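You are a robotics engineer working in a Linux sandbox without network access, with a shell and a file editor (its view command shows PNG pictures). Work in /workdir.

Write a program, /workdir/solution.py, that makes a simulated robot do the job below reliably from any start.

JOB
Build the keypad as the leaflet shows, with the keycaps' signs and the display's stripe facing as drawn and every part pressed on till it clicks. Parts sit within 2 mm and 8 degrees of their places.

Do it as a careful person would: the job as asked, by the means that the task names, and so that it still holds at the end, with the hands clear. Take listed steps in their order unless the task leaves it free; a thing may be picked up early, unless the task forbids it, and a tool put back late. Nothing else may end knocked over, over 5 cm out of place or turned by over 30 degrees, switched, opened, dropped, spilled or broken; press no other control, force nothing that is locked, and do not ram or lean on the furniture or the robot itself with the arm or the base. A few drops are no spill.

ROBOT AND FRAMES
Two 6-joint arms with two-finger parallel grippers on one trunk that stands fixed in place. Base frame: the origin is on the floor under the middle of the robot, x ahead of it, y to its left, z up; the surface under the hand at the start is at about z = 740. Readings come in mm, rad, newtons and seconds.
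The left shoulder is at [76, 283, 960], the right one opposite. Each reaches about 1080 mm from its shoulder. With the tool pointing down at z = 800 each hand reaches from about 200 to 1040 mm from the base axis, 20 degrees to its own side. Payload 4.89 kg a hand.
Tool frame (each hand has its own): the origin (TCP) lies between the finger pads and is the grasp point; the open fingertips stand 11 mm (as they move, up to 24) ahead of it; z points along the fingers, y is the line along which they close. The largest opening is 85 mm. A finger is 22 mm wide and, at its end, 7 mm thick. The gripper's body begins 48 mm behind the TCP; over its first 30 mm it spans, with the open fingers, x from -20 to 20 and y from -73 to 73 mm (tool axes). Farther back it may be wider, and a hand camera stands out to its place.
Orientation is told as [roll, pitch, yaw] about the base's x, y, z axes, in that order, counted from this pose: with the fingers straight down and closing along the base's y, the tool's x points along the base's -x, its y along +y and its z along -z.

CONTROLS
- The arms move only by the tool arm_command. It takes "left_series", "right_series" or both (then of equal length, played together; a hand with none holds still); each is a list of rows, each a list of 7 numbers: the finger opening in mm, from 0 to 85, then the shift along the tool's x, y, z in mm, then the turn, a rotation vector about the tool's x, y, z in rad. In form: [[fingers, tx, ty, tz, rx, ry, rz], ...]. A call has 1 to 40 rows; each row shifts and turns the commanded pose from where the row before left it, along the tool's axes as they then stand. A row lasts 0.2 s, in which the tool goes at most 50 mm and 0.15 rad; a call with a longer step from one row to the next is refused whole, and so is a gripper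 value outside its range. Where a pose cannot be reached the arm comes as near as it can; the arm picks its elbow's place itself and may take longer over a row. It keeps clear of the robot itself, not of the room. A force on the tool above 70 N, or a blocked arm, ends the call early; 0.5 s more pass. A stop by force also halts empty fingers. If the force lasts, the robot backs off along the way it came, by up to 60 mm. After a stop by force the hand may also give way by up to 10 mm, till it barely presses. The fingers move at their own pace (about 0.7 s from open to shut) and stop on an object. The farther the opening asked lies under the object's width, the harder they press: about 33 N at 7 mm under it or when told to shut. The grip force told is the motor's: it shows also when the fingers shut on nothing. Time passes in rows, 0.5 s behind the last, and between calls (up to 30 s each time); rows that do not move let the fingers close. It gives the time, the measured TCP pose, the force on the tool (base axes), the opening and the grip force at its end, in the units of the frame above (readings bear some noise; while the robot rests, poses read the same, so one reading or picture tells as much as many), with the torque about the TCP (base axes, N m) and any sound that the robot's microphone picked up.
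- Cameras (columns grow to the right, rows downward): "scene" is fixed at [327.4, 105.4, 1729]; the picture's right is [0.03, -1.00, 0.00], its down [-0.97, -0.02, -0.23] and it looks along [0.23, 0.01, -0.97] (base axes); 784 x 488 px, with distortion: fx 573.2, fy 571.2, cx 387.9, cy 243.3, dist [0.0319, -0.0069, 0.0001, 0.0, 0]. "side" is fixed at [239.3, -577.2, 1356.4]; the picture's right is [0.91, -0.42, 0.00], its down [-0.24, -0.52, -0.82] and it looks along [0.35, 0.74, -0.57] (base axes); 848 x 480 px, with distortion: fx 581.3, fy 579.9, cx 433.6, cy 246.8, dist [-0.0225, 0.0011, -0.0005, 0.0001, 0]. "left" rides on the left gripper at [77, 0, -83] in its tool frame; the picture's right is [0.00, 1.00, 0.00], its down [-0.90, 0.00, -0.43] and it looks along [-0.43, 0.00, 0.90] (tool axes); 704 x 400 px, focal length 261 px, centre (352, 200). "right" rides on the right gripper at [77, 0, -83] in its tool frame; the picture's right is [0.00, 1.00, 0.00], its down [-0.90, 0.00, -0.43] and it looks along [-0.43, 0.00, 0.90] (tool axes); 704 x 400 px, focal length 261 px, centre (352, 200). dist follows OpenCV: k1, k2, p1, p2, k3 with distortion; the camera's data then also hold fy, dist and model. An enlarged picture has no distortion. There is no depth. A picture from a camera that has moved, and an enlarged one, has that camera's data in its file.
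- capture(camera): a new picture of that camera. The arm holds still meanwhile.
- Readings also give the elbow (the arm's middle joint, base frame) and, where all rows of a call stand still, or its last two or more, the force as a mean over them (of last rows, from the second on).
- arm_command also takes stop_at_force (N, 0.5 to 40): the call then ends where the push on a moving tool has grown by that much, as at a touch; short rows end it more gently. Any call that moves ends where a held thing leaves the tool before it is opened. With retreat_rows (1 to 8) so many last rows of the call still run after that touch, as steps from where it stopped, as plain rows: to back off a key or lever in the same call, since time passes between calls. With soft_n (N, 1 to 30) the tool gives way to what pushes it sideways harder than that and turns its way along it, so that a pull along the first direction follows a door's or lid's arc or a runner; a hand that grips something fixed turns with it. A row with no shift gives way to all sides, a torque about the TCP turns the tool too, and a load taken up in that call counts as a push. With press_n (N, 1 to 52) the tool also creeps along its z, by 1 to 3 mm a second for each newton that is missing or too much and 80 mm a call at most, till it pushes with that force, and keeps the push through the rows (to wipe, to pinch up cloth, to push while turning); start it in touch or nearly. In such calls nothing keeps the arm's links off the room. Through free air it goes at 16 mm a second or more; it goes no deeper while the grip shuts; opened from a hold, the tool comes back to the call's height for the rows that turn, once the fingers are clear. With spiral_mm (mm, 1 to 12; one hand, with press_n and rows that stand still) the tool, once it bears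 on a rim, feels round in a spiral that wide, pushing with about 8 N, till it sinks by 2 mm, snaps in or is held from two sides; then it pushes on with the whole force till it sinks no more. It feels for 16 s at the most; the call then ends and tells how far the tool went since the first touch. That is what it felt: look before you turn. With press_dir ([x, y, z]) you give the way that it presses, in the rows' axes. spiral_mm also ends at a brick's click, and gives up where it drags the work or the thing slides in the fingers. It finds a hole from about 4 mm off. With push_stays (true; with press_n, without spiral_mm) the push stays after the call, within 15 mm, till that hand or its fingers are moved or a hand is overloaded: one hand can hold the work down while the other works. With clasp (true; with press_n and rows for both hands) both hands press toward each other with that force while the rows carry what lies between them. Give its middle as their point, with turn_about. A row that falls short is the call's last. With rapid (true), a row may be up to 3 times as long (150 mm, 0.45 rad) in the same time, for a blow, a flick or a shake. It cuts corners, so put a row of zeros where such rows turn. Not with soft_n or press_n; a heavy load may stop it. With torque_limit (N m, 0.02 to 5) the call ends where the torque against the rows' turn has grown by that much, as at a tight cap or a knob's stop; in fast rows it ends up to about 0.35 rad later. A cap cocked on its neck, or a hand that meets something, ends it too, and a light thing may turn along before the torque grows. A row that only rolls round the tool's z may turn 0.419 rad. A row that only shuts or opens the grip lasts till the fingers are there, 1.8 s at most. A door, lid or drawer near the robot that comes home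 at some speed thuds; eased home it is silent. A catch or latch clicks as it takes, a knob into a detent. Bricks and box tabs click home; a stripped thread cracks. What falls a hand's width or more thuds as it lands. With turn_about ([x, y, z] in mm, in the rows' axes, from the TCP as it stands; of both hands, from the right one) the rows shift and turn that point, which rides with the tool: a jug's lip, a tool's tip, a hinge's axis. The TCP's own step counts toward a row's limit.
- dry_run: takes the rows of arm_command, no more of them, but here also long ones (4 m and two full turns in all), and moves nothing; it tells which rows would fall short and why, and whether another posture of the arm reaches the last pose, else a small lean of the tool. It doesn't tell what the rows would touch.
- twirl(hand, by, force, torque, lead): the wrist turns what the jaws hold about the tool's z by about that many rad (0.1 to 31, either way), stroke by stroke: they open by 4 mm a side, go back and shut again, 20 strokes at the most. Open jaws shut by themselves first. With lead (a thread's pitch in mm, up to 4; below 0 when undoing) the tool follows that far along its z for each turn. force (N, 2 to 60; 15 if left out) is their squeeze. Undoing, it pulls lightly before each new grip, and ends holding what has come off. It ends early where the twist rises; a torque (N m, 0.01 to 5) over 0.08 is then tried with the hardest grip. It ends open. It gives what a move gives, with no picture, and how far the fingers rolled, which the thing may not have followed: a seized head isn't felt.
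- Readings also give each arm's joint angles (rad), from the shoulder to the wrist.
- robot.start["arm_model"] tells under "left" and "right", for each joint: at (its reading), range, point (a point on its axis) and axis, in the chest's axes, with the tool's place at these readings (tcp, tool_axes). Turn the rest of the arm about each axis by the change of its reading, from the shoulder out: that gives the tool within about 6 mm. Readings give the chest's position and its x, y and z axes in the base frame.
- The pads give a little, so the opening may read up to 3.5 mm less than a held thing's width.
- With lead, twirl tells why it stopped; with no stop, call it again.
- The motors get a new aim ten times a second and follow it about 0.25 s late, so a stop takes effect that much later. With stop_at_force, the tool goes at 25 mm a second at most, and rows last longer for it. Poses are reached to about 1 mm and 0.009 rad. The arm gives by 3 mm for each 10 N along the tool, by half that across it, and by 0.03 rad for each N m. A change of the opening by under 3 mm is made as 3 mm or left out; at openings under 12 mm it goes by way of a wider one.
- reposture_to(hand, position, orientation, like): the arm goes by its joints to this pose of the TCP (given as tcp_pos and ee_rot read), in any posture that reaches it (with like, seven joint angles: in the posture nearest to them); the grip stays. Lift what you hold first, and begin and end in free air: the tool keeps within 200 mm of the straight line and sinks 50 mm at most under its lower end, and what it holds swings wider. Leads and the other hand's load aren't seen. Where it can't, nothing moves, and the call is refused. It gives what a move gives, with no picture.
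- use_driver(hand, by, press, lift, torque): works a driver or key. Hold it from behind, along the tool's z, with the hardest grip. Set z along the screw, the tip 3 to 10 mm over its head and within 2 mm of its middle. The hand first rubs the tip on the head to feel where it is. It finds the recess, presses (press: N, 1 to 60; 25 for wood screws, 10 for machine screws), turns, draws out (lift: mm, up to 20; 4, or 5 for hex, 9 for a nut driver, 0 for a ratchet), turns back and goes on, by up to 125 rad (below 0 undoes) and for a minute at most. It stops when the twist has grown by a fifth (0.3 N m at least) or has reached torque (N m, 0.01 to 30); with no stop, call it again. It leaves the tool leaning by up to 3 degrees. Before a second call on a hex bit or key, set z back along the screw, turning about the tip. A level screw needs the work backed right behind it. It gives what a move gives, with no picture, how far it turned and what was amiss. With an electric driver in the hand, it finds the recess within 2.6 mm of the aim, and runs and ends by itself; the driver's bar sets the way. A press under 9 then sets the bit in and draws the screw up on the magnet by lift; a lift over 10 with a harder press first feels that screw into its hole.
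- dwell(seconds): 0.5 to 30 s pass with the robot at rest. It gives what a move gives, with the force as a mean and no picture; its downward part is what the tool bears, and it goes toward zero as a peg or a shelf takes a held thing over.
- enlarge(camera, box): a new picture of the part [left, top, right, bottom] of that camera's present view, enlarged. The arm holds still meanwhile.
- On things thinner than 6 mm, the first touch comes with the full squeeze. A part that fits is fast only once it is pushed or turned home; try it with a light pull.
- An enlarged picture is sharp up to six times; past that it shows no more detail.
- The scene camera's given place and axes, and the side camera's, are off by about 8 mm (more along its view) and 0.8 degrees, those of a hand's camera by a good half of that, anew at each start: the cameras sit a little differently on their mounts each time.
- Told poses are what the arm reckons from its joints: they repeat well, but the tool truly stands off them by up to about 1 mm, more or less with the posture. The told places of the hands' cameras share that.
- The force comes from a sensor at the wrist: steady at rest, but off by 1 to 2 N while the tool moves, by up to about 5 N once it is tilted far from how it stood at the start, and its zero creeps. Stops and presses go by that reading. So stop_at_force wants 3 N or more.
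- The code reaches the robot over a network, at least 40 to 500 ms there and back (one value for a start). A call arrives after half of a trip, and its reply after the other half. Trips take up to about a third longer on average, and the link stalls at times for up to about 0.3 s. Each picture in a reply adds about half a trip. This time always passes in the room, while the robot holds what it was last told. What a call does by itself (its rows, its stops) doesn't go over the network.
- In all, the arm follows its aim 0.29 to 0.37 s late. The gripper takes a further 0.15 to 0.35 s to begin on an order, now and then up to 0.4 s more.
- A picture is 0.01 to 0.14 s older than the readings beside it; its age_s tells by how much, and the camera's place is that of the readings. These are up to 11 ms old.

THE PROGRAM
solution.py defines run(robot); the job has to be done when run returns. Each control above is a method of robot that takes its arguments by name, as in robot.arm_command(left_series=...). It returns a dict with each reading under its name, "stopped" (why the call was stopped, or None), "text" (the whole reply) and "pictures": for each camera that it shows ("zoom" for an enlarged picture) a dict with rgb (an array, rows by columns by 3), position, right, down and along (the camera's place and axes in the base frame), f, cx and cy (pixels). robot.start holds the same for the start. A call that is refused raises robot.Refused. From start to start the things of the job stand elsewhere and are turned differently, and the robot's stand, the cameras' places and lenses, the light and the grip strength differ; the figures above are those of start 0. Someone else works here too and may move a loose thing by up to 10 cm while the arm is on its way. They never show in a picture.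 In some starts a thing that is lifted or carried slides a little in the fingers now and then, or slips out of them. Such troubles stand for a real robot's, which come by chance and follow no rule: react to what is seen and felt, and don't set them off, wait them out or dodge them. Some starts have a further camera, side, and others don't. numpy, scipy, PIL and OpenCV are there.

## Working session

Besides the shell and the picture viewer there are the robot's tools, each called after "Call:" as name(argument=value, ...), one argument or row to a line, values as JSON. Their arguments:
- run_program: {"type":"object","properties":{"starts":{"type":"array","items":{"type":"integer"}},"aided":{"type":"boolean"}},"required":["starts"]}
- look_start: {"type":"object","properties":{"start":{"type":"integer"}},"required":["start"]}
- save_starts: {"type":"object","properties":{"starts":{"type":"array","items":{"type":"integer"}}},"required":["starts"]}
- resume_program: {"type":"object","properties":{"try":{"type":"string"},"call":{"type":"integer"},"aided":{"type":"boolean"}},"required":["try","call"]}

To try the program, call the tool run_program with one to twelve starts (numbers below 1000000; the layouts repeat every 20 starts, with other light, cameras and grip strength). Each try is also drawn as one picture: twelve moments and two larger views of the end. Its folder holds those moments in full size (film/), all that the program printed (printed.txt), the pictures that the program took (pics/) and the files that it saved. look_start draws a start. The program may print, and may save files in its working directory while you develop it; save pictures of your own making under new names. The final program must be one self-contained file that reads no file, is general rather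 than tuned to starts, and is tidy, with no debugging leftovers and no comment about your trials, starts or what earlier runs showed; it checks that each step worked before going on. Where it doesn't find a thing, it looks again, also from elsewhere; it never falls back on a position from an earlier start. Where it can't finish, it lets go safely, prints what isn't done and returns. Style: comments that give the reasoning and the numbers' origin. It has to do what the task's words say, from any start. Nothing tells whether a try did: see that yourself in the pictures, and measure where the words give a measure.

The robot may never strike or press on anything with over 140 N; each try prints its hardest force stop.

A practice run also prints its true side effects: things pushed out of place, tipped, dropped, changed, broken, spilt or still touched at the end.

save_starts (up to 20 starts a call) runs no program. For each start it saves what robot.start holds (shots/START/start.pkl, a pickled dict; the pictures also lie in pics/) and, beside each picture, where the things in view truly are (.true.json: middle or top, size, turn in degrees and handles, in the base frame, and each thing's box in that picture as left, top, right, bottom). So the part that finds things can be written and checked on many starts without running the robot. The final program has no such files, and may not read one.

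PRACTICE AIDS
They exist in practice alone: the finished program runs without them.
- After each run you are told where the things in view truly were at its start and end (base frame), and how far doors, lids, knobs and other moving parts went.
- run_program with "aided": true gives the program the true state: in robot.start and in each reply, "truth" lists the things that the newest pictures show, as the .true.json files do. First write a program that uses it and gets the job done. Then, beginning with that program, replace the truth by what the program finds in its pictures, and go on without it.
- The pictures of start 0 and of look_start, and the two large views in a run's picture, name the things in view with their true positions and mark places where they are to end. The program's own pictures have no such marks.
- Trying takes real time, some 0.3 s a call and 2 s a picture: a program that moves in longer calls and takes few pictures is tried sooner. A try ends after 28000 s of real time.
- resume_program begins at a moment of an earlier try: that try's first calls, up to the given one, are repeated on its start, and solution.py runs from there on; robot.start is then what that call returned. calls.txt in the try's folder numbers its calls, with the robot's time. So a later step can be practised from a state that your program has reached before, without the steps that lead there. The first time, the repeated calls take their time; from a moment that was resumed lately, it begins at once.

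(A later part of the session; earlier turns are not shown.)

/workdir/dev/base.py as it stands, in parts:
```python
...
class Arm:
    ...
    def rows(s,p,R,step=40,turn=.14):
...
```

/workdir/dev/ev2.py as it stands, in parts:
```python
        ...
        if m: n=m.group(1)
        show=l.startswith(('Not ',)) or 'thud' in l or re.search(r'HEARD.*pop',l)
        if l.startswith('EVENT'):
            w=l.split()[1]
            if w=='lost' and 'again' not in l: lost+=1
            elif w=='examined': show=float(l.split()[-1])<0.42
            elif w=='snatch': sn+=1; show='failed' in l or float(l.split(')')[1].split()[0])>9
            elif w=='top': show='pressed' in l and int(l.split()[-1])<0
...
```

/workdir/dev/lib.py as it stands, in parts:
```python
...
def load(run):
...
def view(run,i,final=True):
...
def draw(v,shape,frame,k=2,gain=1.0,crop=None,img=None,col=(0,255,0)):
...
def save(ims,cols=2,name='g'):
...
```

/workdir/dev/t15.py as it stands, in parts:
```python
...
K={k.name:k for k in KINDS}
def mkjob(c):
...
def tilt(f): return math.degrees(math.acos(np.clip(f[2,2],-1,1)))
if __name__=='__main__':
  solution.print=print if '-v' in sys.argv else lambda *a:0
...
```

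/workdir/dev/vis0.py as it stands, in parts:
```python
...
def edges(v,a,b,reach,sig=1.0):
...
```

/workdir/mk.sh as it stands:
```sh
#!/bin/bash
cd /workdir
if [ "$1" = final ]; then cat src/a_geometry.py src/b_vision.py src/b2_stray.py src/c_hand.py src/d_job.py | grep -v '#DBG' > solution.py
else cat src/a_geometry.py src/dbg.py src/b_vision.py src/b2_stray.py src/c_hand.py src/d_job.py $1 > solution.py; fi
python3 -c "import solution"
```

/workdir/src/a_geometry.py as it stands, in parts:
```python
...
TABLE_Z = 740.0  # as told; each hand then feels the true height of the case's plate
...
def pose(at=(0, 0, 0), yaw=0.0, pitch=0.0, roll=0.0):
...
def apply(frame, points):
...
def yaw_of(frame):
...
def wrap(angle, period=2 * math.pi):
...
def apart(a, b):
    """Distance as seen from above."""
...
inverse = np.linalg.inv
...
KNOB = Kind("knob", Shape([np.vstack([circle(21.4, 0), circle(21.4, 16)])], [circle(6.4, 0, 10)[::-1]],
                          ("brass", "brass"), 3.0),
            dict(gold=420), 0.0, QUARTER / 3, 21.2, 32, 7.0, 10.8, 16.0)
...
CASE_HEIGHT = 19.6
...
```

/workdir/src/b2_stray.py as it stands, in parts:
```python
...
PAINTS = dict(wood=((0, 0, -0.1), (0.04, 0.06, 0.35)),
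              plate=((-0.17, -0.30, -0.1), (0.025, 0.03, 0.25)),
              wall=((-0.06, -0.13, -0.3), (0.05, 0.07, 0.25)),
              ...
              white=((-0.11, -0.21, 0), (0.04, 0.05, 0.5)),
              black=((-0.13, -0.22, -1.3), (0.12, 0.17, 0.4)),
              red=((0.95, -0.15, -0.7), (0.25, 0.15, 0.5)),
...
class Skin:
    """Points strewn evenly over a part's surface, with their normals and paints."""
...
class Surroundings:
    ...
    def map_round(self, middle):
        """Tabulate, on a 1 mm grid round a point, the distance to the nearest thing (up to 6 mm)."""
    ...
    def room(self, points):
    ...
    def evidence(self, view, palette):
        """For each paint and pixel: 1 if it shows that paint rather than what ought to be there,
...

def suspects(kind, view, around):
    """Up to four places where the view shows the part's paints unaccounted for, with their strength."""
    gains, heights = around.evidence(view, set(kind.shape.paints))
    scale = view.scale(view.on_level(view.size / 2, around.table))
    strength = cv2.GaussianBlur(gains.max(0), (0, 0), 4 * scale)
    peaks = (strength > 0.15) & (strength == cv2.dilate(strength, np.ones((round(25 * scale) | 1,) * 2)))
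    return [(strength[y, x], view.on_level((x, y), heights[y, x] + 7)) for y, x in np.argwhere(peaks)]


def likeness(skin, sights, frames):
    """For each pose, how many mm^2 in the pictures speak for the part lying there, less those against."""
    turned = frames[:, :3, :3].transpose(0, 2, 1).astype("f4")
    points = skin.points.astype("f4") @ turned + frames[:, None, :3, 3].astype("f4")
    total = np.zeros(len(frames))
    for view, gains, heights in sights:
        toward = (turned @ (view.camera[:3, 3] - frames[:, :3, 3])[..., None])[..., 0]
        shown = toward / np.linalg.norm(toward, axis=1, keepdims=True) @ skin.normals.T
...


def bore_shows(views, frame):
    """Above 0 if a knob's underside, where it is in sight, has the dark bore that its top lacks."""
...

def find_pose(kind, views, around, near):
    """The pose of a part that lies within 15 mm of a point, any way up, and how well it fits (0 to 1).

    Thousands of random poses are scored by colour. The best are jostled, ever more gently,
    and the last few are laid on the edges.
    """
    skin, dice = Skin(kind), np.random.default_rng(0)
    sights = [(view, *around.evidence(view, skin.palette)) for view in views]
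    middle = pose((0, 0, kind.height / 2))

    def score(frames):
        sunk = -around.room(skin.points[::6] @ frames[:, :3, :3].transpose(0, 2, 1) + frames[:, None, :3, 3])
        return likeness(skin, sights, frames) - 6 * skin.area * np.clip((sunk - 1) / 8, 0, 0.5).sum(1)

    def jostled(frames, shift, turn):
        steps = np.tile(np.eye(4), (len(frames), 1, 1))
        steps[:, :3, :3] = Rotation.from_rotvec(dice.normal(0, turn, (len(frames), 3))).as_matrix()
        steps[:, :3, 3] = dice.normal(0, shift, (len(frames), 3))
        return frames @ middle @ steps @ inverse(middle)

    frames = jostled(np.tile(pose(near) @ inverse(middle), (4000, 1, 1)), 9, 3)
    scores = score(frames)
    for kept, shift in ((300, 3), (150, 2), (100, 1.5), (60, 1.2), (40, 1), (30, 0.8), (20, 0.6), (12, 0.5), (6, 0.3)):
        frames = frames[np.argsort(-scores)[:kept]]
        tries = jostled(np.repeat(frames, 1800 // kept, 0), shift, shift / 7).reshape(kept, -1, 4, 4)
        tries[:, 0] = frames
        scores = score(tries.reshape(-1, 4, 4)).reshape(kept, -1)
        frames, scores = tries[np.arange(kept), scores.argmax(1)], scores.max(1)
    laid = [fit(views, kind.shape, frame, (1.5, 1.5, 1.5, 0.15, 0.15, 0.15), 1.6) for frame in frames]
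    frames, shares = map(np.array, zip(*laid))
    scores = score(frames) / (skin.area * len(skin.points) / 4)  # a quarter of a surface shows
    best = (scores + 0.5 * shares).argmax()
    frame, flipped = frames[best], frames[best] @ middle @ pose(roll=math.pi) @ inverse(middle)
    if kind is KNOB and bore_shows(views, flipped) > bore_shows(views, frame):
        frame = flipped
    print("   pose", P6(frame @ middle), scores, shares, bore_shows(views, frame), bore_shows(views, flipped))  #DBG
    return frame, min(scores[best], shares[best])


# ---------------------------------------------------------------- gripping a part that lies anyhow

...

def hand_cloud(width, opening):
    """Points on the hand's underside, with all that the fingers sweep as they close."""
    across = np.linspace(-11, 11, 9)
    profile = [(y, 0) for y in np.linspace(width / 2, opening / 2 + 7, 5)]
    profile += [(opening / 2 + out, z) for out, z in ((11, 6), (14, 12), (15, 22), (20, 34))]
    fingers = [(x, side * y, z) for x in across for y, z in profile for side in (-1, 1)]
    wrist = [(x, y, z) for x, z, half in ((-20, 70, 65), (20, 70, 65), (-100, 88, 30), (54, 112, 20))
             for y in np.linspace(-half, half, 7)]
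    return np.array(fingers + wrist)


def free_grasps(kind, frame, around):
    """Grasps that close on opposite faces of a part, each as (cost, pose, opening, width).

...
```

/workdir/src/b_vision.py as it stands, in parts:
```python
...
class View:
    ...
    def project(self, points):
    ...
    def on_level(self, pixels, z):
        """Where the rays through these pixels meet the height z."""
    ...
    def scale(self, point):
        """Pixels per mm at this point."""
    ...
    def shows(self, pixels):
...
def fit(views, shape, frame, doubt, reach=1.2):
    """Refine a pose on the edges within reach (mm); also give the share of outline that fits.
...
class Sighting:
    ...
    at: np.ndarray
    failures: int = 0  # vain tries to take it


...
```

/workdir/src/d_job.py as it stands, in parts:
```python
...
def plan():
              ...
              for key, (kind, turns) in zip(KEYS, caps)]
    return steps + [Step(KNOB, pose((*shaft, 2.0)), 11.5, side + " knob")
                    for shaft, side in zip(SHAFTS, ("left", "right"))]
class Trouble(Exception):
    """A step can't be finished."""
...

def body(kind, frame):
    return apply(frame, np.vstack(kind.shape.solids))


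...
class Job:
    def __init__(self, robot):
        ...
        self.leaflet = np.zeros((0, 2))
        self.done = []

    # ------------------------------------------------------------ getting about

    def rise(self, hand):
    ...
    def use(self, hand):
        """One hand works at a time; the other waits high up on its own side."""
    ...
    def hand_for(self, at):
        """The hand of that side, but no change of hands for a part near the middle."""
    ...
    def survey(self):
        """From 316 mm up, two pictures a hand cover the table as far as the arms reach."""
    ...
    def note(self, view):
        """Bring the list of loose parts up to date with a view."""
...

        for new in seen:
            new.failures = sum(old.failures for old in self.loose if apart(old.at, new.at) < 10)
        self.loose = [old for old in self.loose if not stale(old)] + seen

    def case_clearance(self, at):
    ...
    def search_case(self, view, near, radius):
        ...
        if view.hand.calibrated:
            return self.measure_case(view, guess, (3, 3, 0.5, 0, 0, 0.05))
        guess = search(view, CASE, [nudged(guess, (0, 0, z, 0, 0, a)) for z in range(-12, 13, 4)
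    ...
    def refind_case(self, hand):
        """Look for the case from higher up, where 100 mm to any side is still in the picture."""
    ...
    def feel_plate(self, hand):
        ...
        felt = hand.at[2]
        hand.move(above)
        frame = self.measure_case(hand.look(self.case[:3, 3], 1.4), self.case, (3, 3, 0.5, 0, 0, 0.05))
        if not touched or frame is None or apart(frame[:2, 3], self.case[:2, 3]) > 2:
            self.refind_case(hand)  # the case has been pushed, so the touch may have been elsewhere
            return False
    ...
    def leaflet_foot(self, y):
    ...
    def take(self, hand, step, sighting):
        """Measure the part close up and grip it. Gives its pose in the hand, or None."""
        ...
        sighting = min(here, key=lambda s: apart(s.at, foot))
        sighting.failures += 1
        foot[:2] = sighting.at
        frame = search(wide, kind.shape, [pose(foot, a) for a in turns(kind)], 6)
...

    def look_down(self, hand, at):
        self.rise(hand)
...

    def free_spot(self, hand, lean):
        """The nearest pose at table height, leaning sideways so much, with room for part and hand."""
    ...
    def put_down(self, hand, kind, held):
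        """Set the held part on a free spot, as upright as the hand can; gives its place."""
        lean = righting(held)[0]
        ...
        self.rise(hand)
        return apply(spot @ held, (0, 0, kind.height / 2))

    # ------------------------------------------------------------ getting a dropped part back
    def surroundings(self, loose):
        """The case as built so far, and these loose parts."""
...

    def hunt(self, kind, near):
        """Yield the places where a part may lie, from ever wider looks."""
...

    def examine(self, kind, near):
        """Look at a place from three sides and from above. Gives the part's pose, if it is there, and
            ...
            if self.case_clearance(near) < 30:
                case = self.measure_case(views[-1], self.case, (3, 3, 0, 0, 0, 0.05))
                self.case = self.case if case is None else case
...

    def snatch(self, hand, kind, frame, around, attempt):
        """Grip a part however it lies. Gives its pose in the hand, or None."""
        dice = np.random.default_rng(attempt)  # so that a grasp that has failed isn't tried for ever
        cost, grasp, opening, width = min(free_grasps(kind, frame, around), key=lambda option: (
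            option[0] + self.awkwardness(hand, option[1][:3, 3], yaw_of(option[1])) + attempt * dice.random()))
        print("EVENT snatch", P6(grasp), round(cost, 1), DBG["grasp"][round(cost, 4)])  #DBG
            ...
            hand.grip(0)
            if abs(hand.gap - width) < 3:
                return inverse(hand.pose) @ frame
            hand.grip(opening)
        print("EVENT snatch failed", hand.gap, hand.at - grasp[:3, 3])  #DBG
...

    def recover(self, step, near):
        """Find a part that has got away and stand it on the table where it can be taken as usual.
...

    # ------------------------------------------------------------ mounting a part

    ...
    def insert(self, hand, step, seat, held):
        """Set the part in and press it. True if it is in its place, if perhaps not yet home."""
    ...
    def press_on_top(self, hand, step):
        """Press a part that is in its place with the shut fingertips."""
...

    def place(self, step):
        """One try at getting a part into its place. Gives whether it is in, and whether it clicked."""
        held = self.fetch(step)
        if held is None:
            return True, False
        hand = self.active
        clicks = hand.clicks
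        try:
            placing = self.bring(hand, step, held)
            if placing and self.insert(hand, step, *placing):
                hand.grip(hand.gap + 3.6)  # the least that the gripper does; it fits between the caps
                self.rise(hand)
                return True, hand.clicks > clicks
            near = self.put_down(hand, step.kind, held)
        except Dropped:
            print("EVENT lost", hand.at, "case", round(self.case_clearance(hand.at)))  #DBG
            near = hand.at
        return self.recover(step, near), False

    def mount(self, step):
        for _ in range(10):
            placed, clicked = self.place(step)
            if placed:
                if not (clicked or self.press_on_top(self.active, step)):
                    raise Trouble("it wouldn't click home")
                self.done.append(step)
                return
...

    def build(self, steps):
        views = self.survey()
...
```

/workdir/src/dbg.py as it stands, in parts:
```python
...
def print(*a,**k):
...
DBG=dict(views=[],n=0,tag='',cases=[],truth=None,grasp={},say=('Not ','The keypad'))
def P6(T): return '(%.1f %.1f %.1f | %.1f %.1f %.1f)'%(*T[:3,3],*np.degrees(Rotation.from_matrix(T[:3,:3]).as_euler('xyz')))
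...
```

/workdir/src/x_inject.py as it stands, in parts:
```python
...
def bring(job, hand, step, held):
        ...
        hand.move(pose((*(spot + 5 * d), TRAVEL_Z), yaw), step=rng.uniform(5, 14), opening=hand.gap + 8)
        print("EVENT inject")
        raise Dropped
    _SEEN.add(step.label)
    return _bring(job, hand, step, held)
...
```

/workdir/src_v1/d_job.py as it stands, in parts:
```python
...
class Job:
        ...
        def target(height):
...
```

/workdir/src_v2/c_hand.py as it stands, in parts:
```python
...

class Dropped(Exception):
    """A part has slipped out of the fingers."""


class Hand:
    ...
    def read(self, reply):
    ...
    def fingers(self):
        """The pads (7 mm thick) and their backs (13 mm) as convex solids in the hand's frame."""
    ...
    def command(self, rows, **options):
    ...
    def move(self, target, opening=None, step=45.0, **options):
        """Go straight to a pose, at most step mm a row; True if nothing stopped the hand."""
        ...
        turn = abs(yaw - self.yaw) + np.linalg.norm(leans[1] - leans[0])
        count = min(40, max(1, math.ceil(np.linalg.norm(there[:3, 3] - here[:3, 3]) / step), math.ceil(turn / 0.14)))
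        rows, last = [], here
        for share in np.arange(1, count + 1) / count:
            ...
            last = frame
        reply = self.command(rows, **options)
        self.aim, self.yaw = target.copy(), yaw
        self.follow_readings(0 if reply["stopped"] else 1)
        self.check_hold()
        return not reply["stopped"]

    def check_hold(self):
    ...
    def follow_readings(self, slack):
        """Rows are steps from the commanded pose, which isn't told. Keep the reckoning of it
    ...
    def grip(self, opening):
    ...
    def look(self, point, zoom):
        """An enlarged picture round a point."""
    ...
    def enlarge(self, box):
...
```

View /workdir/runs/023_start7/film.png

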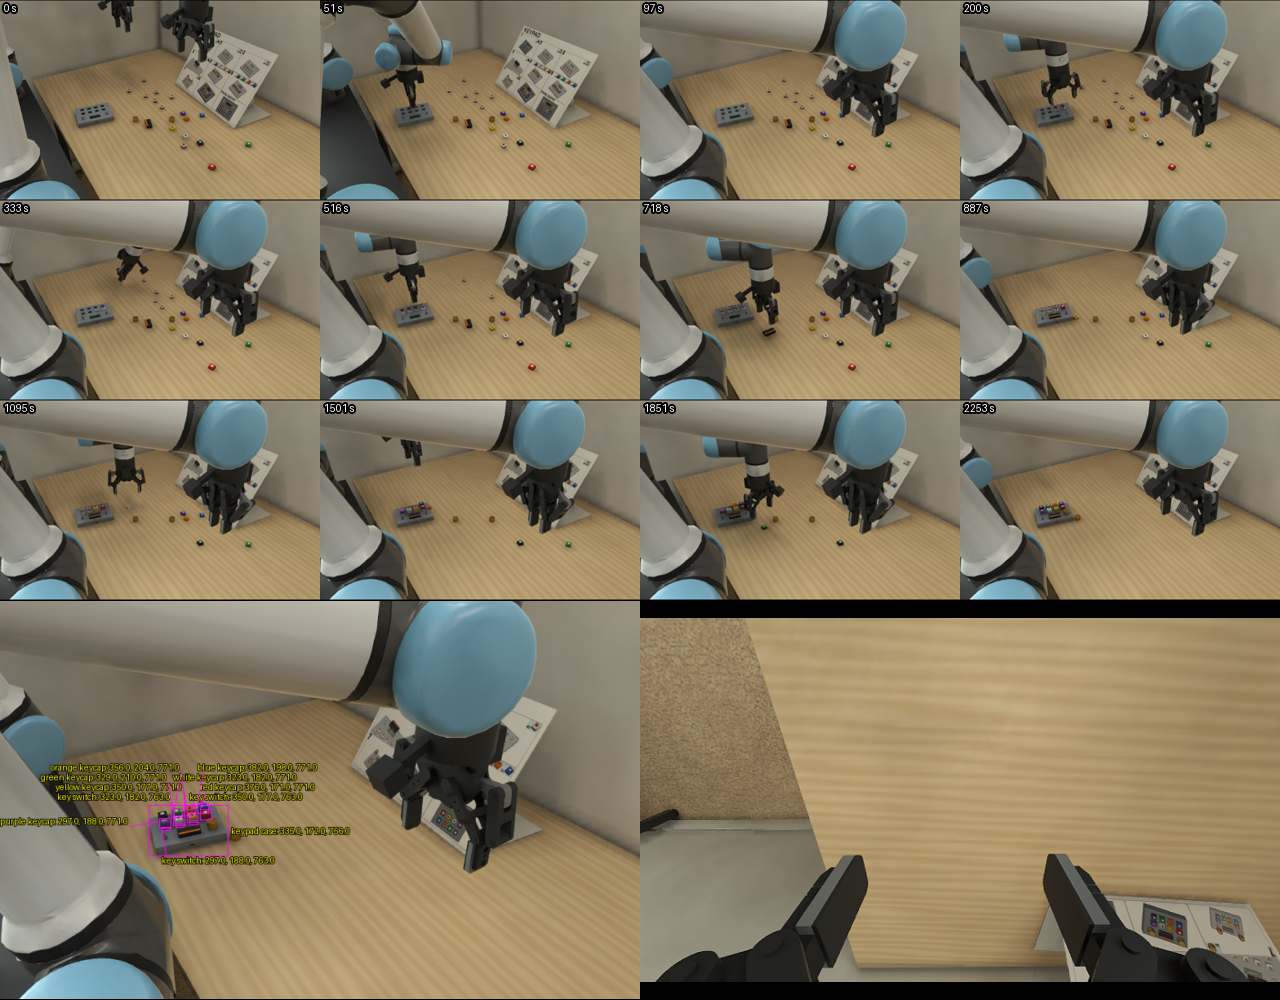

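```bash
cd /workdir && sed -n '/#890 /,/#896 /p' runs/023_start7/log.txt | cut -c1-200; sed -n '/#1033 /,/#1037 /p' runs/023_start4/log.txt | cut -c1-200; sed -n '/#838 /,/#850 /p' runs/023_start5/log.txt | cut -c1-190; cat > dev/t16.py <<'EOF'
exec(open('/workdir/dev/t15.py').read().replace("__name__=='__main__'","False"))
ims=[]
for a in sys.argv[1:]:
    run,n=a.split(':'); L=load(run)[0]
    c=[c for c in L['cases'] if L['views'][c['views'][-1]]['n']==int(n)][0]; j=mkjob(c); kind=K[c['kind']]
    V=[view(run,i) for i in c['views']]
    S=j.surroundings([l for l in j.loose if apart(l.at,c['near'])>15]); S.map_round(c['near'])
    solution.print=print
    f,q=find_pose(kind,V,S,c['near']); print(a,'case',P6(c['case']),'in case',P6(inverse(c['case'])@f@pose((0,0,kind.height/2))),q)
    mid=apply(f,(0,0,kind.height/2))
    for v in V: ims.append(draw(v,kind.shape,f,k=5/v.scale(mid),gain=1.3,crop=(400,320)))
save(ims,4)
EOF
python3 dev/t16.py 023_start7:890 023_start4:1033 022_start1:920
```

```text
   #890 view 235
case (335.1 171.8 760.1 | 0.0 0.0 167.8) (335.2 171.6 760.1 | 0.0 0.0 167.7) 1.0 59
   pose (357.9 129.2 771.2 | -177.4 29.2 -7.3) [0.64 0.67 0.71 0.57 0.54 0.4 ] [0.27 0.35 0.36 0.25 0.26 0.19] 0.9247690880709432 0
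EVENT examined [319.33 147.77 775.  ] (357.9 129.2 771.2 | -177.4 29.2 -7.3) 0.36
EVENT snatch (361.2 128.7 769.9 | 2.8 -35.0 -10.2) 4.4 [-35.    23.81   4.     2.    -3.     0.63   2.56  -0.01  10.  ]
   #891 l 15 (347.7 129.5 802.9 | 2.6 -35.1 -10.1) gap 27.6 F [ 1.2 -1.1 -0.2]   
   #892 l 3 (347.0 130.0 790.2 | 2.7 -35.1 -10.2) gap 27.6 F [ 1.3 -0.7  1. ] {'stop_at_force': 8}  
   #893 l 9 (357.7 128.7 774.7 | 2.8 -35.1 -10.2) gap 27.9 F [1.7 0.1 1.1] {'stop_at_force': 8} stopped in row 9 (left hand): the force on the tool changed by as much as was asked; the comman 
EVENT snatch failed 27.9 [-3.52 -0.01  4.85]
   #894 l 1 (346.6 130.2 802.2 | 2.8 -35.0 -9.9) gap 27.6 F [ 1.4 -0.1 -0.2]   
   #895 l 6 (365.2 171.9 930.6 | 0.0 0.2 -0.1) gap 27.6 F [ 0.4 -0.5 -0.3]   
   #896 view 236
   #1033 view 247
case (527.5 -0.6 759.6 | 0.0 0.0 -82.5) (527.8 -0.9 759.6 | 0.0 0.0 -82.6) 1.0 41
   pose (505.8 -84.1 749.3 | 178.6 -2.0 146.1) [0.69 0.69 0.7  0.7  0.69 0.7 ] [0.79 0.79 0.8  0.81 0.79 0.83] 4.485959121468736 0
EVENT examined [507.03 -83.24 747.  ] (505.8 -84.1 749.3 | 178.6 -2.0 146.1) 0.7
EVENT snatch (504.6 -92.0 747.6 | -1.3 -25.8 -97.3) 9.7 [-25.78  60.12   4.     6.5   -5.     0.65   1.11   7.77  10.  ]
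   #1034 r 27 (505.8 -81.7 801.6 | -1.4 -25.8 -97.1) gap 31.3 F [ 0.7  0.8 -0.1]   
   #1035 r 7 (506.4 -81.4 769.4 | -1.4 -25.8 -97.1) gap 31.3 F [0.8 0.6 0.1] {'stop_at_force': 8}  
   #1036 r 9 (505.8 -84.8 763.3 | -1.6 -25.8 -97.0) gap 31.6 F [0.8 0.3 1.4] {'stop_at_force': 8} stopped in row 6 (right hand): the force on the tool changed by as much as was asked; the comma 
EVENT snatch failed 31.6 [ 1.22  7.27 15.68]
   #1037 r 1 (505.7 -81.0 801.8 | -1.0 -25.9 -97.6) gap 31.3 F [1.1 0.1 0.2]   
   #838 r 1 (499.7 -67.0 745.1 | -0.0 0.1 0.3) gap 17.7 F [ 0.1 -0.1  0.3]   
   #839 r 1 (499.6 -67.1 789.7 | -0.0 0.1 0.3) gap 17.7 F [ 0.2  0.2 -0.8]   
   #840 r 8 (541.0 109.3 789.7 | 0.2 -0.1 8.7) gap 17.7 F [-0.5 -0.2 -0.7]   
   #841 r 2 (540.9 108.5 780.2 | 0.2 -0.1 8.7) gap 17.7 F [-0.2  0.3  0.4] {'stop_at_force': 6}  
   #842 view 233
held (-0.2 0.0 -5.1 | 0.0 -0.1 -0.1) (0.0 -0.9 -5.1 | 0.0 -0.1 -0.1) 0.86
   #843 view 234
case (505.9 67.4 759.6 | 0.0 0.0 -171.1) (506.6 66.5 758.4 | 0.0 0.0 -170.9) 1.0 56
   #844 r 1 (541.5 109.3 775.1 | 0.2 -0.1 9.1) gap 17.7 F [-0.5  0.  -0.4] {'stop_at_force': 6}  
   #845 r 1 (540.8 108.6 775.3 | 0.2 -0.1 9.1) gap 17.7 F [0.  0.  0.4]   
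   #846 r 1 (540.3 109.4 775.1 | 0.2 -0.1 9.2) gap 17.7 F [-0.7 -0.1 -0.3]   
   #847 r 6 (540.4 109.2 772.5 | 0.2 -0.1 9.2) gap 17.7 F [-0.4  0.1  0. ] {'stop_at_force': 6} stopped in row 4 (right hand): the force on the tool changed by as much as was asked; the comm
touch (-0.3 -0.2 2.6 | 0.2 -0.2 -0.0)
on rim (-0.3 -0.2 2.6 | 0.2 -0.2 -0.0)
   #848 r 3 (540.8 107.7 772.6 | 0.9 -0.7 8.6) gap 17.7 F [-0.2 -1.   1.5] {'press_n': 10, 'spiral_mm': 2.5} stopped in row 3 (right hand): it sank and bears again, or is held from two sides
EVENT still on rim
EVENT put down (640.0 0.0 740.0 | 0.0 0.1 -90.0) 5.4 5.1
   #849 r 2 (540.9 108.1 789.6 | 0.9 -0.7 8.5) gap 17.7 F [-0.4  0.8 -0.2]   
   #850 r 13 (640.7 0.3 789.0 | 1.0 -0.8 -90.0) gap 17.7 F [-0.4  0.3 -0.5]   
   pose (357.9 129.2 771.2 | -177.4 29.2 -7.3) [0.64 0.67 0.71 0.57 0.54 0.4 ] [0.27 0.35 0.36 0.25 0.26 0.19] 0.9247690880709432 0
023_start7:890 case (335.2 171.6 760.1 | 0.0 0.0 167.7) in case (-31.1 36.6 11.1 | -177.4 29.2 -175.0) 0.36123348017621143
   pose (505.8 -84.1 749.3 | 178.6 -2.0 146.1) [0.69 0.69 0.7  0.7  0.69 0.7 ] [0.79 0.79 0.8  0.81 0.79 0.83] 4.485959121468736 0
023_start4:1033 case (527.8 -0.9 759.6 | 0.0 0.0 -82.6) in case (79.6 -32.6 -10.3 | 178.6 -2.0 -131.3) 0.6994335092772146
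   pose (546.2 107.2 763.5 | 177.7 1.7 93.7) [0.67 0.69 0.66 0.68 0.67 0.68] [0.11 0.17 0.11 0.11 0.1  0.11] -1.7017436824968508 0
022_start1:920 case (536.2 110.9 759.6 | 0.0 0.0 -89.7) in case (3.8 10.0 3.9 | 177.7 1.7 -176.6) 0.17117117117117117
```

View /workdir/view/g.png

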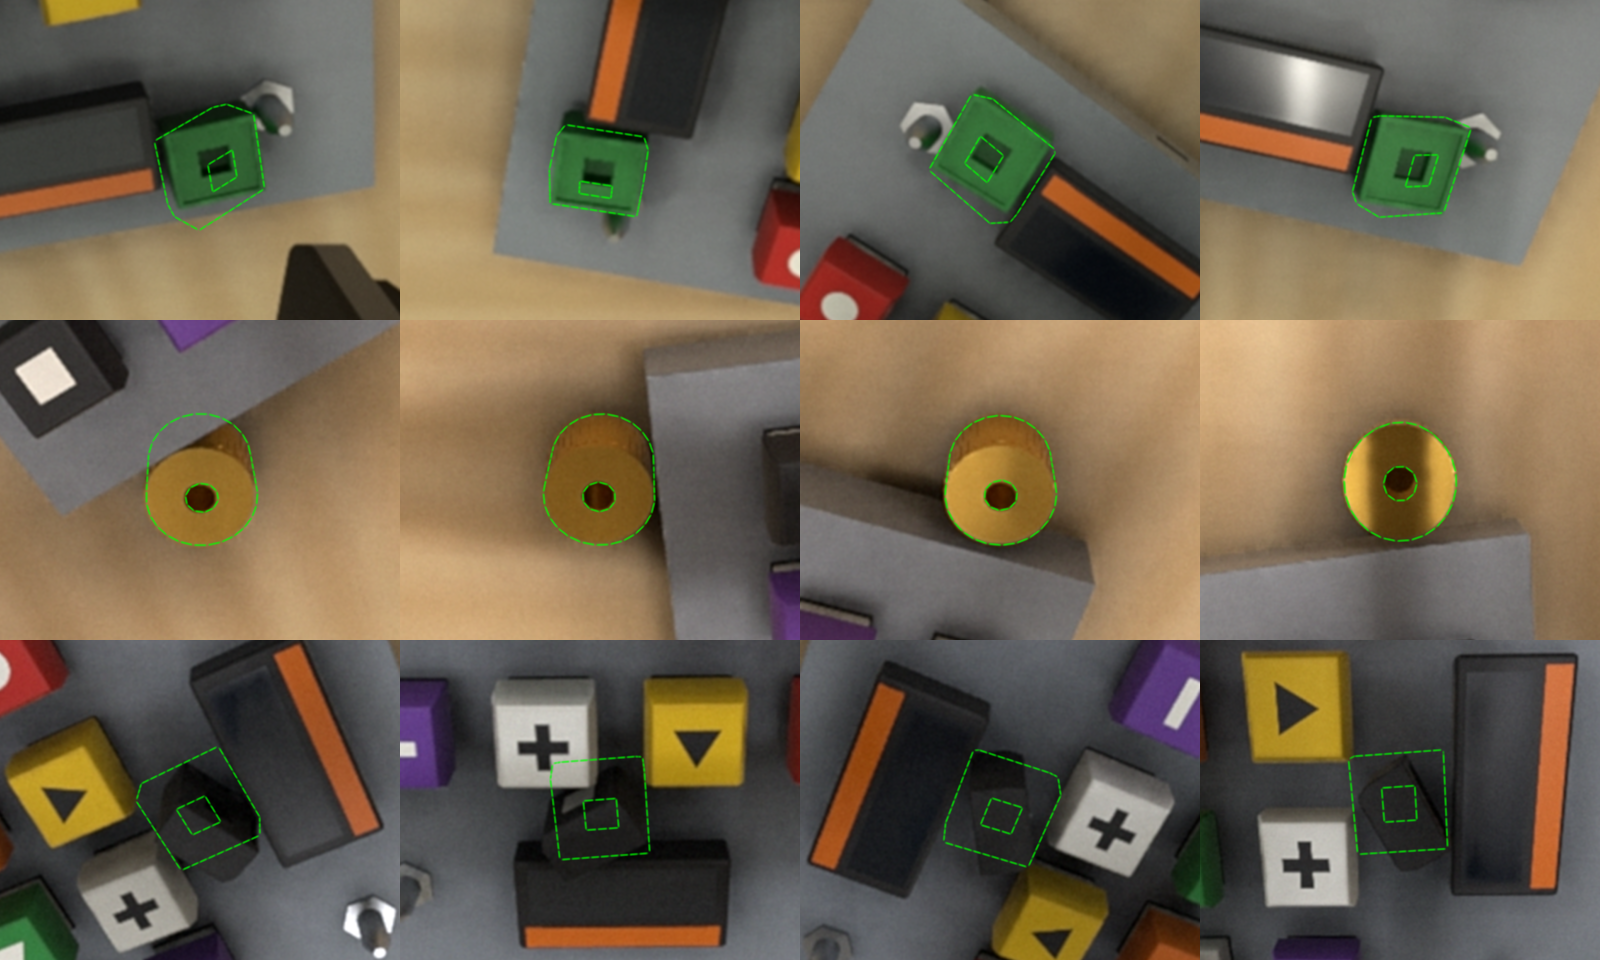

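```bash
cd /workdir && cat > dev/t17.py <<'EOF'
import re,glob,numpy as np,collections
num=lambda s:[float(x) for x in re.findall(r'-?\d+\.?\d*',s)]
R=collections.defaultdict(list)
for f in sorted(glob.glob('runs/01[78]*/log.txt')+glob.glob('runs/02[2-9]*/log.txt')):
    plate={};side='l';tag='';cz=None;L=open(f).read().split('\n')
    for i,l in enumerate(L):
        m=re.match(r'\s+#\d+ ([lr]) ',l)
        if m: side=m.group(1)
        if l.startswith('====='): tag=l[6:]
        if l.startswith('plate'): plate[side]=num(l)[2]
        if l.startswith('case ('): cz=num(l)[8]
        if l.startswith('touch ('):
            k='switch' if 'switch' in tag else 'cap' if 'cap' in tag else tag.split()[-1]
            t=num(l); rim=L[i+1].startswith('on rim')
            p=next((num(x) for x in L[i:i+30] if x.startswith('pressed') or x.startswith('EVENT still')),[])
            R[k].append((cz-plate[side],t[2],rim,p[2] if p else np.nan,t[0],t[1]))
for k,v in R.items():
    v=np.array(v,float); print(k,len(v),'dz',np.percentile(v[:,0],(0,10,50,90,100)).round(1),'rim share',v[:,2].mean().round(2))
    for rim in (0,1):
        w=v[v[:,2]==rim]
        if len(w): print('  rim',rim,'est',np.percentile(w[:,1],(0,10,50,90,100)).round(1),'fixed',np.percentile(w[:,1]+w[:,0],(0,10,50,90,100)).round(1))
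    w=v[~np.isnan(v[:,3])]
    print('  pressed est',np.percentile(w[:,3],(0,10,50,90,100)).round(1),w[:,3].std().round(2),'fixed',np.percentile(w[:,3]+w[:,0],(0,10,50,90,100)).round(1),(w[:,3]+w[:,0]).std().round(2))
EOF
python3 dev/t17.py; grep -h "top press" runs/01[78]*/log.txt runs/02[2-9]*/log.txt | paste - - | awk '{print $4,$8,$9}' | tr '\n' ';'
```

```text
switch 170 dz [-0.8 -0.3  0.   0.3  0.8] rim share 0.17
  rim 0 est [0.6 1.3 1.6 3.7 5.5] fixed [1.  1.4 1.6 3.5 5.2]
  rim 1 est [2.6 3.2 3.8 4.4 4.5] fixed [1.8 3.3 3.7 4.1 4.4]
  pressed est [-0.6  0.   0.4  0.8  1.3] 0.33 fixed [-0.2  0.1  0.4  0.6  0.9] 0.21
display 18 dz [-0.6 -0.4  0.   0.4  0.5] rim share 0.39
  rim 0 est [1.2 1.3 1.8 3.5 4.5] fixed [1.3 1.6 1.8 3.6 4.5]
  rim 1 est [3.2 3.5 4.2 4.5 4.6] fixed [3.  3.3 4.  4.2 4.6]
  pressed est [-0.1  0.1  0.4  0.8  1.1] 0.33 fixed [-0.1  0.1  0.4  0.7  0.8] 0.24
cap 106 dz [-1.2 -0.6 -0.1  0.2  0.3] rim share 0.01
  rim 0 est [0.3 0.7 1.  1.6 2.1] fixed [0.4 0.7 0.9 1.1 1.4]
  rim 1 est [2.6 2.6 2.6 2.6 2.6] fixed [1.4 1.4 1.4 1.4 1.4]
  pressed est [-0.9 -0.6 -0.1  0.4  1.1] 0.38 fixed [-1.  -0.6 -0.3 -0.   0.2] 0.22
knob 17 dz [-0.6 -0.4  0.   0.4  0.5] rim share 0.06
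  rim 0 est [1.1 1.2 1.6 2.  2.2] fixed [1.3 1.4 1.6 1.7 1.7]
  rim 1 est [7.8 7.8 7.8 7.8 7.8] fixed [8.3 8.3 8.3 8.3 8.3]
  pressed est [-3.  -2.8 -1.4  0.5  1. ] 1.39 fixed [-2.9 -2.7 -1.5  0.3  0.5] 1.34
2.0 0.8 0;2.2 1.1 0;2.6 1.3 0;1.9 0.9 0;2.3 1.3 0;2.1 1.0 0;1.6 0.5 0;2.4 1.3 0;
```

```bash
cd /workdir && python3 - <<'EOF'
p='src/b2_stray.py'; s=open(p).read()
s=s.replace("plate=((-0.17, -0.30, -0.1), (0.025, 0.03, 0.25))","plate=((-0.17, -0.30, -0.2), (0.025, 0.03, 0.33))")
s=s.replace("black=((-0.13, -0.22, -1.3), (0.12, 0.17, 0.4))","black=((-0.13, -0.22, -1.4), (0.12, 0.17, 0.38))")
i=s.index('def suspects('); j=s.index('def likeness(')
s=s[:i]+'''def suspects(kind, views, around, grid):
    """The points of a grid where the views show the part's paints unaccounted for, with their strength."""
    points = grid.reshape(-1, 3)
    total, count = np.zeros((2, len(points)))
    for view in views:
        gains, heights = around.evidence(view, set(kind.shape.paints))
        blurred = cv2.GaussianBlur(gains.max(0), (0, 0), 4 * view.scale(view.on_level(view.size / 2, around.table)))
        pixels = view.project(points)
        x, y = np.clip(pixels, 0, view.size - 1).astype(int).T
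        shown = view.shows(pixels) & (heights[y, x] < points[:, 2] + 9)
        total, count = total + blurred[y, x] * shown, count + shown
    strength = (total / np.maximum(count, 1)).reshape(grid.shape[:2])  # glare moves from view to view
    peaks = (strength > 0.1) & (strength == cv2.dilate(strength, np.ones((9, 9))))
    return list(zip(strength[peaks], grid[peaks]))


'''+s[j:]
i=s.index('def find_pose('); j=s.index('# ---------------------------------------------------------------- gripping')
s=s[:i]+'''def find_pose(kind, views, around, near):
    """The pose of a part that lies near a point, any way up, and how well it fits (0 to 1).

    Thousands of random poses are scored by colour. The best are jostled, ever more gently,
    and the last few are laid on the edges. A poor fit is sought anew from where it ended.
    """
    skin, dice = Skin(kind), np.random.default_rng(0)
    sights = [(view, *around.evidence(view, skin.palette)) for view in views]
    middle = pose((0, 0, kind.height / 2))

    def score(frames):
        sunk = -around.room(skin.points[::6] @ frames[:, :3, :3].transpose(0, 2, 1) + frames[:, None, :3, 3])
        mm2 = likeness(skin, sights, frames) - 6 * skin.area * np.clip((sunk - 1) / 8, 0, 0.5).sum(1)
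        return mm2 / (skin.area * len(skin.points) / 4)  # a quarter of a surface shows at a time

    def jostled(frames, shift, turn):
        steps = np.tile(np.eye(4), (len(frames), 1, 1))
        steps[:, :3, :3] = Rotation.from_rotvec(dice.normal(0, turn, (len(frames), 3))).as_matrix()
        steps[:, :3, 3] = dice.normal(0, shift, (len(frames), 3))
        return frames @ middle @ steps @ inverse(middle)

    results = []
    for spread in (9, 3, 3):
        frames = jostled(np.tile(pose(near) @ inverse(middle), (4000, 1, 1)), spread, 3)
        scores = score(frames)
        for kept, shift in ((300, 3), (150, 2), (100, 1.5), (60, 1.2), (40, 1), (30, 0.8), (20, 0.6), (12, 0.4)):
            frames = frames[np.argsort(-scores)[:kept]]
            tries = jostled(np.repeat(frames, 1800 // kept, 0), shift, shift / 7).reshape(kept, -1, 4, 4)
            tries[:, 0] = frames
            scores = score(tries.reshape(-1, 4, 4)).reshape(kept, -1)
            frames, scores = tries[np.arange(kept), scores.argmax(1)], scores.max(1)
        for frame in frames:
            frame, share = fit(views, kind.shape, frame, (1.5, 1.5, 1.5, 0.15, 0.15, 0.15), 1.6)
            results.append((score(frame[None])[0], share, frame))
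        colour, share, frame = max(results, key=lambda result: result[0] + result[1])
        near = (frame @ middle)[:3, 3]
        print("   pose", P6(frame @ middle), round(colour, 2), round(share, 2))  #DBG
        if share > 0.6 or colour < 0:
            break
    flipped = frame @ middle @ pose(roll=math.pi) @ inverse(middle)
    if kind is KNOB and bore_shows(views, flipped) > bore_shows(views, frame):
        frame = flipped
    return frame, min(colour, share)


'''+s[j:]
i=s.index('def hand_cloud('); j=s.index('def free_grasps(')
s=s[:i]+'''def hand_cloud(width, opening):
    """Points on the hand's underside and flanks, with all that the fingers sweep as they close."""
    points = []
    for z in np.r_[0:24:2, 24:45:3]:
        outer = opening / 2 + np.interp(z, (3, 6, 12, 30, 36), (7, 11, 14, 15, 20))
        ys = np.linspace(width / 2, outer, 5)
        points += [(x, y, z) for x in np.linspace(-11, 11, 9) for y in ys if z == 0 or abs(x) == 11 or y == outer]
    points += [(x, y, z) for x, z, half in ((-20, 70, 65), (20, 70, 65), (-100, 88, 30), (54, 112, 20))
               for y in np.linspace(0, half, 6)]  # the gripper's body, the camera, the wrist
    return np.vstack([points, np.array(points) * (1, -1, 1)])


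'''+s[j:]
open(p,'w').write(s)

p='src/c_hand.py'; s=open(p).read()
s=s.replace('''class Dropped(Exception):
    """A part has slipped out of the fingers."""
''','''class Astray(Exception):
    """A part has slipped out, has been put aside or can't be taken: it has to be looked for."""

    def __init__(self, near, hemmed_in=False):
        self.near, self.hemmed_in = np.array(near[:2]), hemmed_in
''')
s=s.replace('''            raise Dropped
''','''            print("EVENT lost", self.at)  #DBG
            raise Astray(self.at)
''')
s=s.replace('''        count = min(40, max(1, math.ceil(np.linalg.norm(there[:3, 3] - here[:3, 3]) / step), math.ceil(turn / 0.14)))
''','''        count = max(1, math.ceil(np.linalg.norm(there[:3, 3] - here[:3, 3]) / step), math.ceil(turn / 0.14))
''')
s=s.replace('''        reply = self.command(rows, **options)
        self.aim, self.yaw = target.copy(), yaw
        self.follow_readings(0 if reply["stopped"] else 1)
        self.check_hold()
        return not reply["stopped"]
''','''        free = not any(self.command(rows[n:n + 40], **options)["stopped"] for n in range(0, count, 40))
        self.aim, self.yaw = target.copy(), yaw
        self.follow_readings(free)
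        self.check_hold()
        return free
''')
open(p,'w').write(s)

p='src/b_vision.py'; s=open(p).read()
s=s.replace('''    failures: int = 0  # vain tries to take it
''','')
open(p,'w').write(s)

p='src/d_job.py'; s=open(p).read()
s=s.replace('''        for new in seen:
            new.failures = sum(old.failures for old in self.loose if apart(old.at, new.at) < 10)
''','')
s=s.replace("        sighting.failures += 1\n","")
s=s.replace("(3, 3, 0.5, 0, 0, 0.05)","LEVEL").replace("(3, 3, 0, 0, 0, 0.05)","LEVEL")
s=s.replace('''

def body(kind, frame):''','''LEVEL = (3, 3, 0, 0, 0, 0.05)  # doubt in the case's pose once its height has been felt


def body(kind, frame):''')
s=s.replace("pose((*shaft, 2.0)), 11.5","pose((*shaft, 2.8)), 10.7")
s=s.replace('''        self.done = []
''','''        self.done = []
        self.vain = 0  # grasps in a row that have missed a stray part
''')
i=s.index('    def look_down(self'); j=s.index('    def free_spot(')
s=s[:i]+'''    def look_down(self, hand, at, yaw=0.0):
        """A view that reaches 130 mm and more to all sides of a point."""
        self.rise(hand)
        hand.move(pose((min(at[0], self.leaflet_foot(at[1])), at[1], TABLE_Z + 210), yaw), opening=85)
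        return hand.enlarge([132, 0, 572, 250])

    def fetch(self, step):
        """Take a part for this step with the nearer hand. Gives its pose in that hand."""
        tried = self.case[:2, 3]
        for _ in range(3):
            if not any(s.kind is step.kind for s in self.loose):
                print("EVENT survey")  #DBG
                for view in self.survey():
                    self.note(view)
            sighting = min((s for s in self.loose if s.kind is step.kind), default=None,
                           key=lambda s: (self.hand_for(s.at) is not self.active, apart(s.at, self.case[:2, 3])))
            if sighting is None:
                break
            hand = self.use(self.hand_for(sighting.at))
            held = self.take(hand, step, sighting)
            if held is not None:
                return held
            print("EVENT take failed")  #DBG
            again, tried = apart(tried, sighting.at) < 10, sighting.at
            if again:
                break
            self.note(self.look_down(hand, sighting.at))  # someone may have moved it
        raise Astray(tried, hemmed_in=True)

'''+s[j:]
s=s.replace('''        """Set the held part on a free spot, as upright as the hand can; gives its place."""''','''        """Set the held part on a free spot, as upright as the hand can. It is then astray."""''')
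s=s.replace('''        return apply(spot @ held, (0, 0, kind.height / 2))
''','''        raise Astray(apply(spot @ held, (0, 0, kind.height / 2)))
''')
i=s.index('    def hunt(self'); j=s.index('    def examine(')
s=s[:i]+'''    def lying_at(self, x, y):
        """Where the middle of a part that lies there is likely to be."""
        return x, y, self.case[2, 3] + (11 if self.case_clearance((x, y)) < 0 else 8 - CASE_HEIGHT)

    def hunt(self, kind, near):
        """Yield the places where a part may lie, from ever wider looks."""
        known = [other for other in self.loose if apart(other.at, near) > 13]
        for wide in (False, True, True):
            hand = self.use(self.hand_for(near))
            if wide or self.case_lost or self.case_clearance(near) < 60:
                self.refind_case(hand)
            views = self.survey() if wide else [self.look_down(hand, near, yaw) for yaw in (1.2, -1.2)]
            grid = np.array([[self.lying_at(x, y) for x in range(240, 900, 4)] for y in range(-540, 541, 4)])
            found = [(strength - apart(at, near) / 500, at)
                     for strength, at in suspects(kind, views, self.surroundings(known), grid)
                     if at[0] < self.leaflet_foot(at[1]) and (wide or apart(at, near) < 220)]
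            found.sort(key=lambda each: -each[0])
            print("suspects", [(round(float(a), 2), b) for a, b in found[:6]])  #DBG
            for view in views:
                self.note(view)
            yield from (at for _, at in found[:6 if wide else 3])
            yield np.array(self.lying_at(*near))

'''+s[j:]
s=s.replace("def snatch(self, hand, kind, frame, around, attempt):","def snatch(self, hand, kind, frame, around):")
s=s.replace("dice = np.random.default_rng(attempt)","dice = np.random.default_rng(self.vain)").replace("+ attempt * dice.random()","+ 2 * self.vain * dice.random()")
s=s.replace('''        """Grip a part however it lies. Gives its pose in the hand, or None."""''','''        """Grip a part however it lies. Gives its pose in the hand."""''')
s=s.replace('''            if abs(hand.gap - width) < 3:
                return''','''            if abs(hand.gap - width) < 3:
                self.vain = 0
                return''')
s=s.replace('''        hand.move(above)
        return None
''','''        hand.move(above)
        self.vain += 1
        raise Astray(frame[:3, 3], hemmed_in=True)
''')
i=s.index('    def recover(self'); j=s.index('    # ------------------------------------------------------------ mounting a part')
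s=s[:i]+'''    def recover(self, step, astray):
        """Find a part that is astray. True if it has fallen into its own place, False if it stands on
        the table to be taken as usual. Else it is taken up and set down better, and is astray again."""
        kind = step.kind
        looks = (self.examine(kind, spot) for spot in self.hunt(kind, astray.near))
        frame, around = next((look for look in looks if look[0] is not None), (None, None))
        if frame is None:
            raise Trouble("it is nowhere to be seen")
        middle = apply(frame, (0, 0, kind.height / 2))
        self.loose = [other for other in self.loose if apart(other.at, middle) > 13]
        off = inverse(self.case @ step.seat) @ frame
        if np.linalg.norm(off[:3, 3]) < 3 and off[2, 2] > 0.98 and abs(wrap(yaw_of(off), kind.period or 0.1)) < 0.15:
            return True
        if frame[2, 2] > 0.98 and frame[2, 3] < around.table + 3 and self.case_clearance(middle) > 30 and not astray.hemmed_in:
            self.loose.append(Sighting(kind, middle[:2]))
            return False
        return self.put_down(self.active, kind, self.snatch(self.active, kind, frame, around))

'''+s[j:]
i=s.index('    def place(self, step):'); j=s.index('    def build(self')
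s=s[:i]+'''    def place(self, step):
        """Fetch a part and leave it in its place. True if it has clicked there."""
        held = self.fetch(step)
        hand = self.active
        clicks = hand.clicks
        placing = self.bring(hand, step, held)
        if not (placing and self.insert(hand, step, *placing)):
            self.put_down(hand, step.kind, held)
        hand.grip(hand.gap + 3.6)  # the least that the gripper does; it fits between the caps
        self.rise(hand)
        return hand.clicks > clicks

    def mount(self, step):
        astray = None
        for _ in range(25):
            try:
                lies_in = astray is not None and self.recover(step, astray)
                if (not lies_in and self.place(step)) or self.press_on_top(self.active, step):
                    self.done.append(step)
                    return
                astray = Astray(apply(self.case, step.seat[:3, 3]))
            except Astray as news:
                astray = news
        raise Trouble("it couldn't be brought home")

'''+s[j:]
open(p,'w').write(s)
p='src/x_inject.py'; s=open(p).read()
s=s.replace('''        print("EVENT inject")
        raise Dropped''','''        print("EVENT lost inject")
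        raise Astray(hand.at)''')
open(p,'w').write(s)
EOF
sed -i "s/elif w=='snatch'/elif w=='snatch'/; s/if w=='lost' and 'again' not in l: lost+=1/if w=='lost': lost+=1/; s/ or 'thud' in l//" dev/ev2.py
./mk.sh src/x_inject.py; python3 dev/t16.py 023_start7:890 023_start4:1033 022_start1:920 022_start1:928
```

```text
   pose (359.4 128.7 768.7 | -0.6 -2.2 -9.6) 0.77 0.58
   pose (359.3 128.6 765.9 | -179.6 -0.9 -99.5) 0.85 0.8
023_start7:890 case (335.2 171.6 760.1 | 0.0 0.0 167.7) in case (-32.7 36.9 5.8 | -179.6 -0.9 92.7) 0.7972972972972973
   pose (505.8 -84.1 749.3 | -178.2 0.8 -1.3) 0.7 0.81
023_start4:1033 case (527.8 -0.9 759.6 | 0.0 0.0 -82.6) in case (79.7 -32.6 -10.3 | -178.2 0.8 81.3) 0.6967974086556953
   pose (546.6 105.6 768.9 | -93.3 -0.0 118.5) 0.45 0.56
   pose (546.6 105.6 768.9 | 179.4 -86.8 -150.9) 0.46 0.56
   pose (546.6 105.6 768.9 | 93.2 0.0 -61.5) 0.47 0.56
022_start1:920 case (536.2 110.9 759.6 | 0.0 0.0 -89.7) in case (5.4 10.4 9.3 | 93.2 0.0 28.2) 0.4656516221901127
   pose (546.9 105.3 768.7 | 179.5 -87.5 -150.1) 0.12 0.66
022_start1:928 case (536.6 110.9 759.6 | 0.0 0.0 -89.8) in case (5.6 10.3 9.1 | 179.5 -87.5 -60.3) 0.12043710534015427
```

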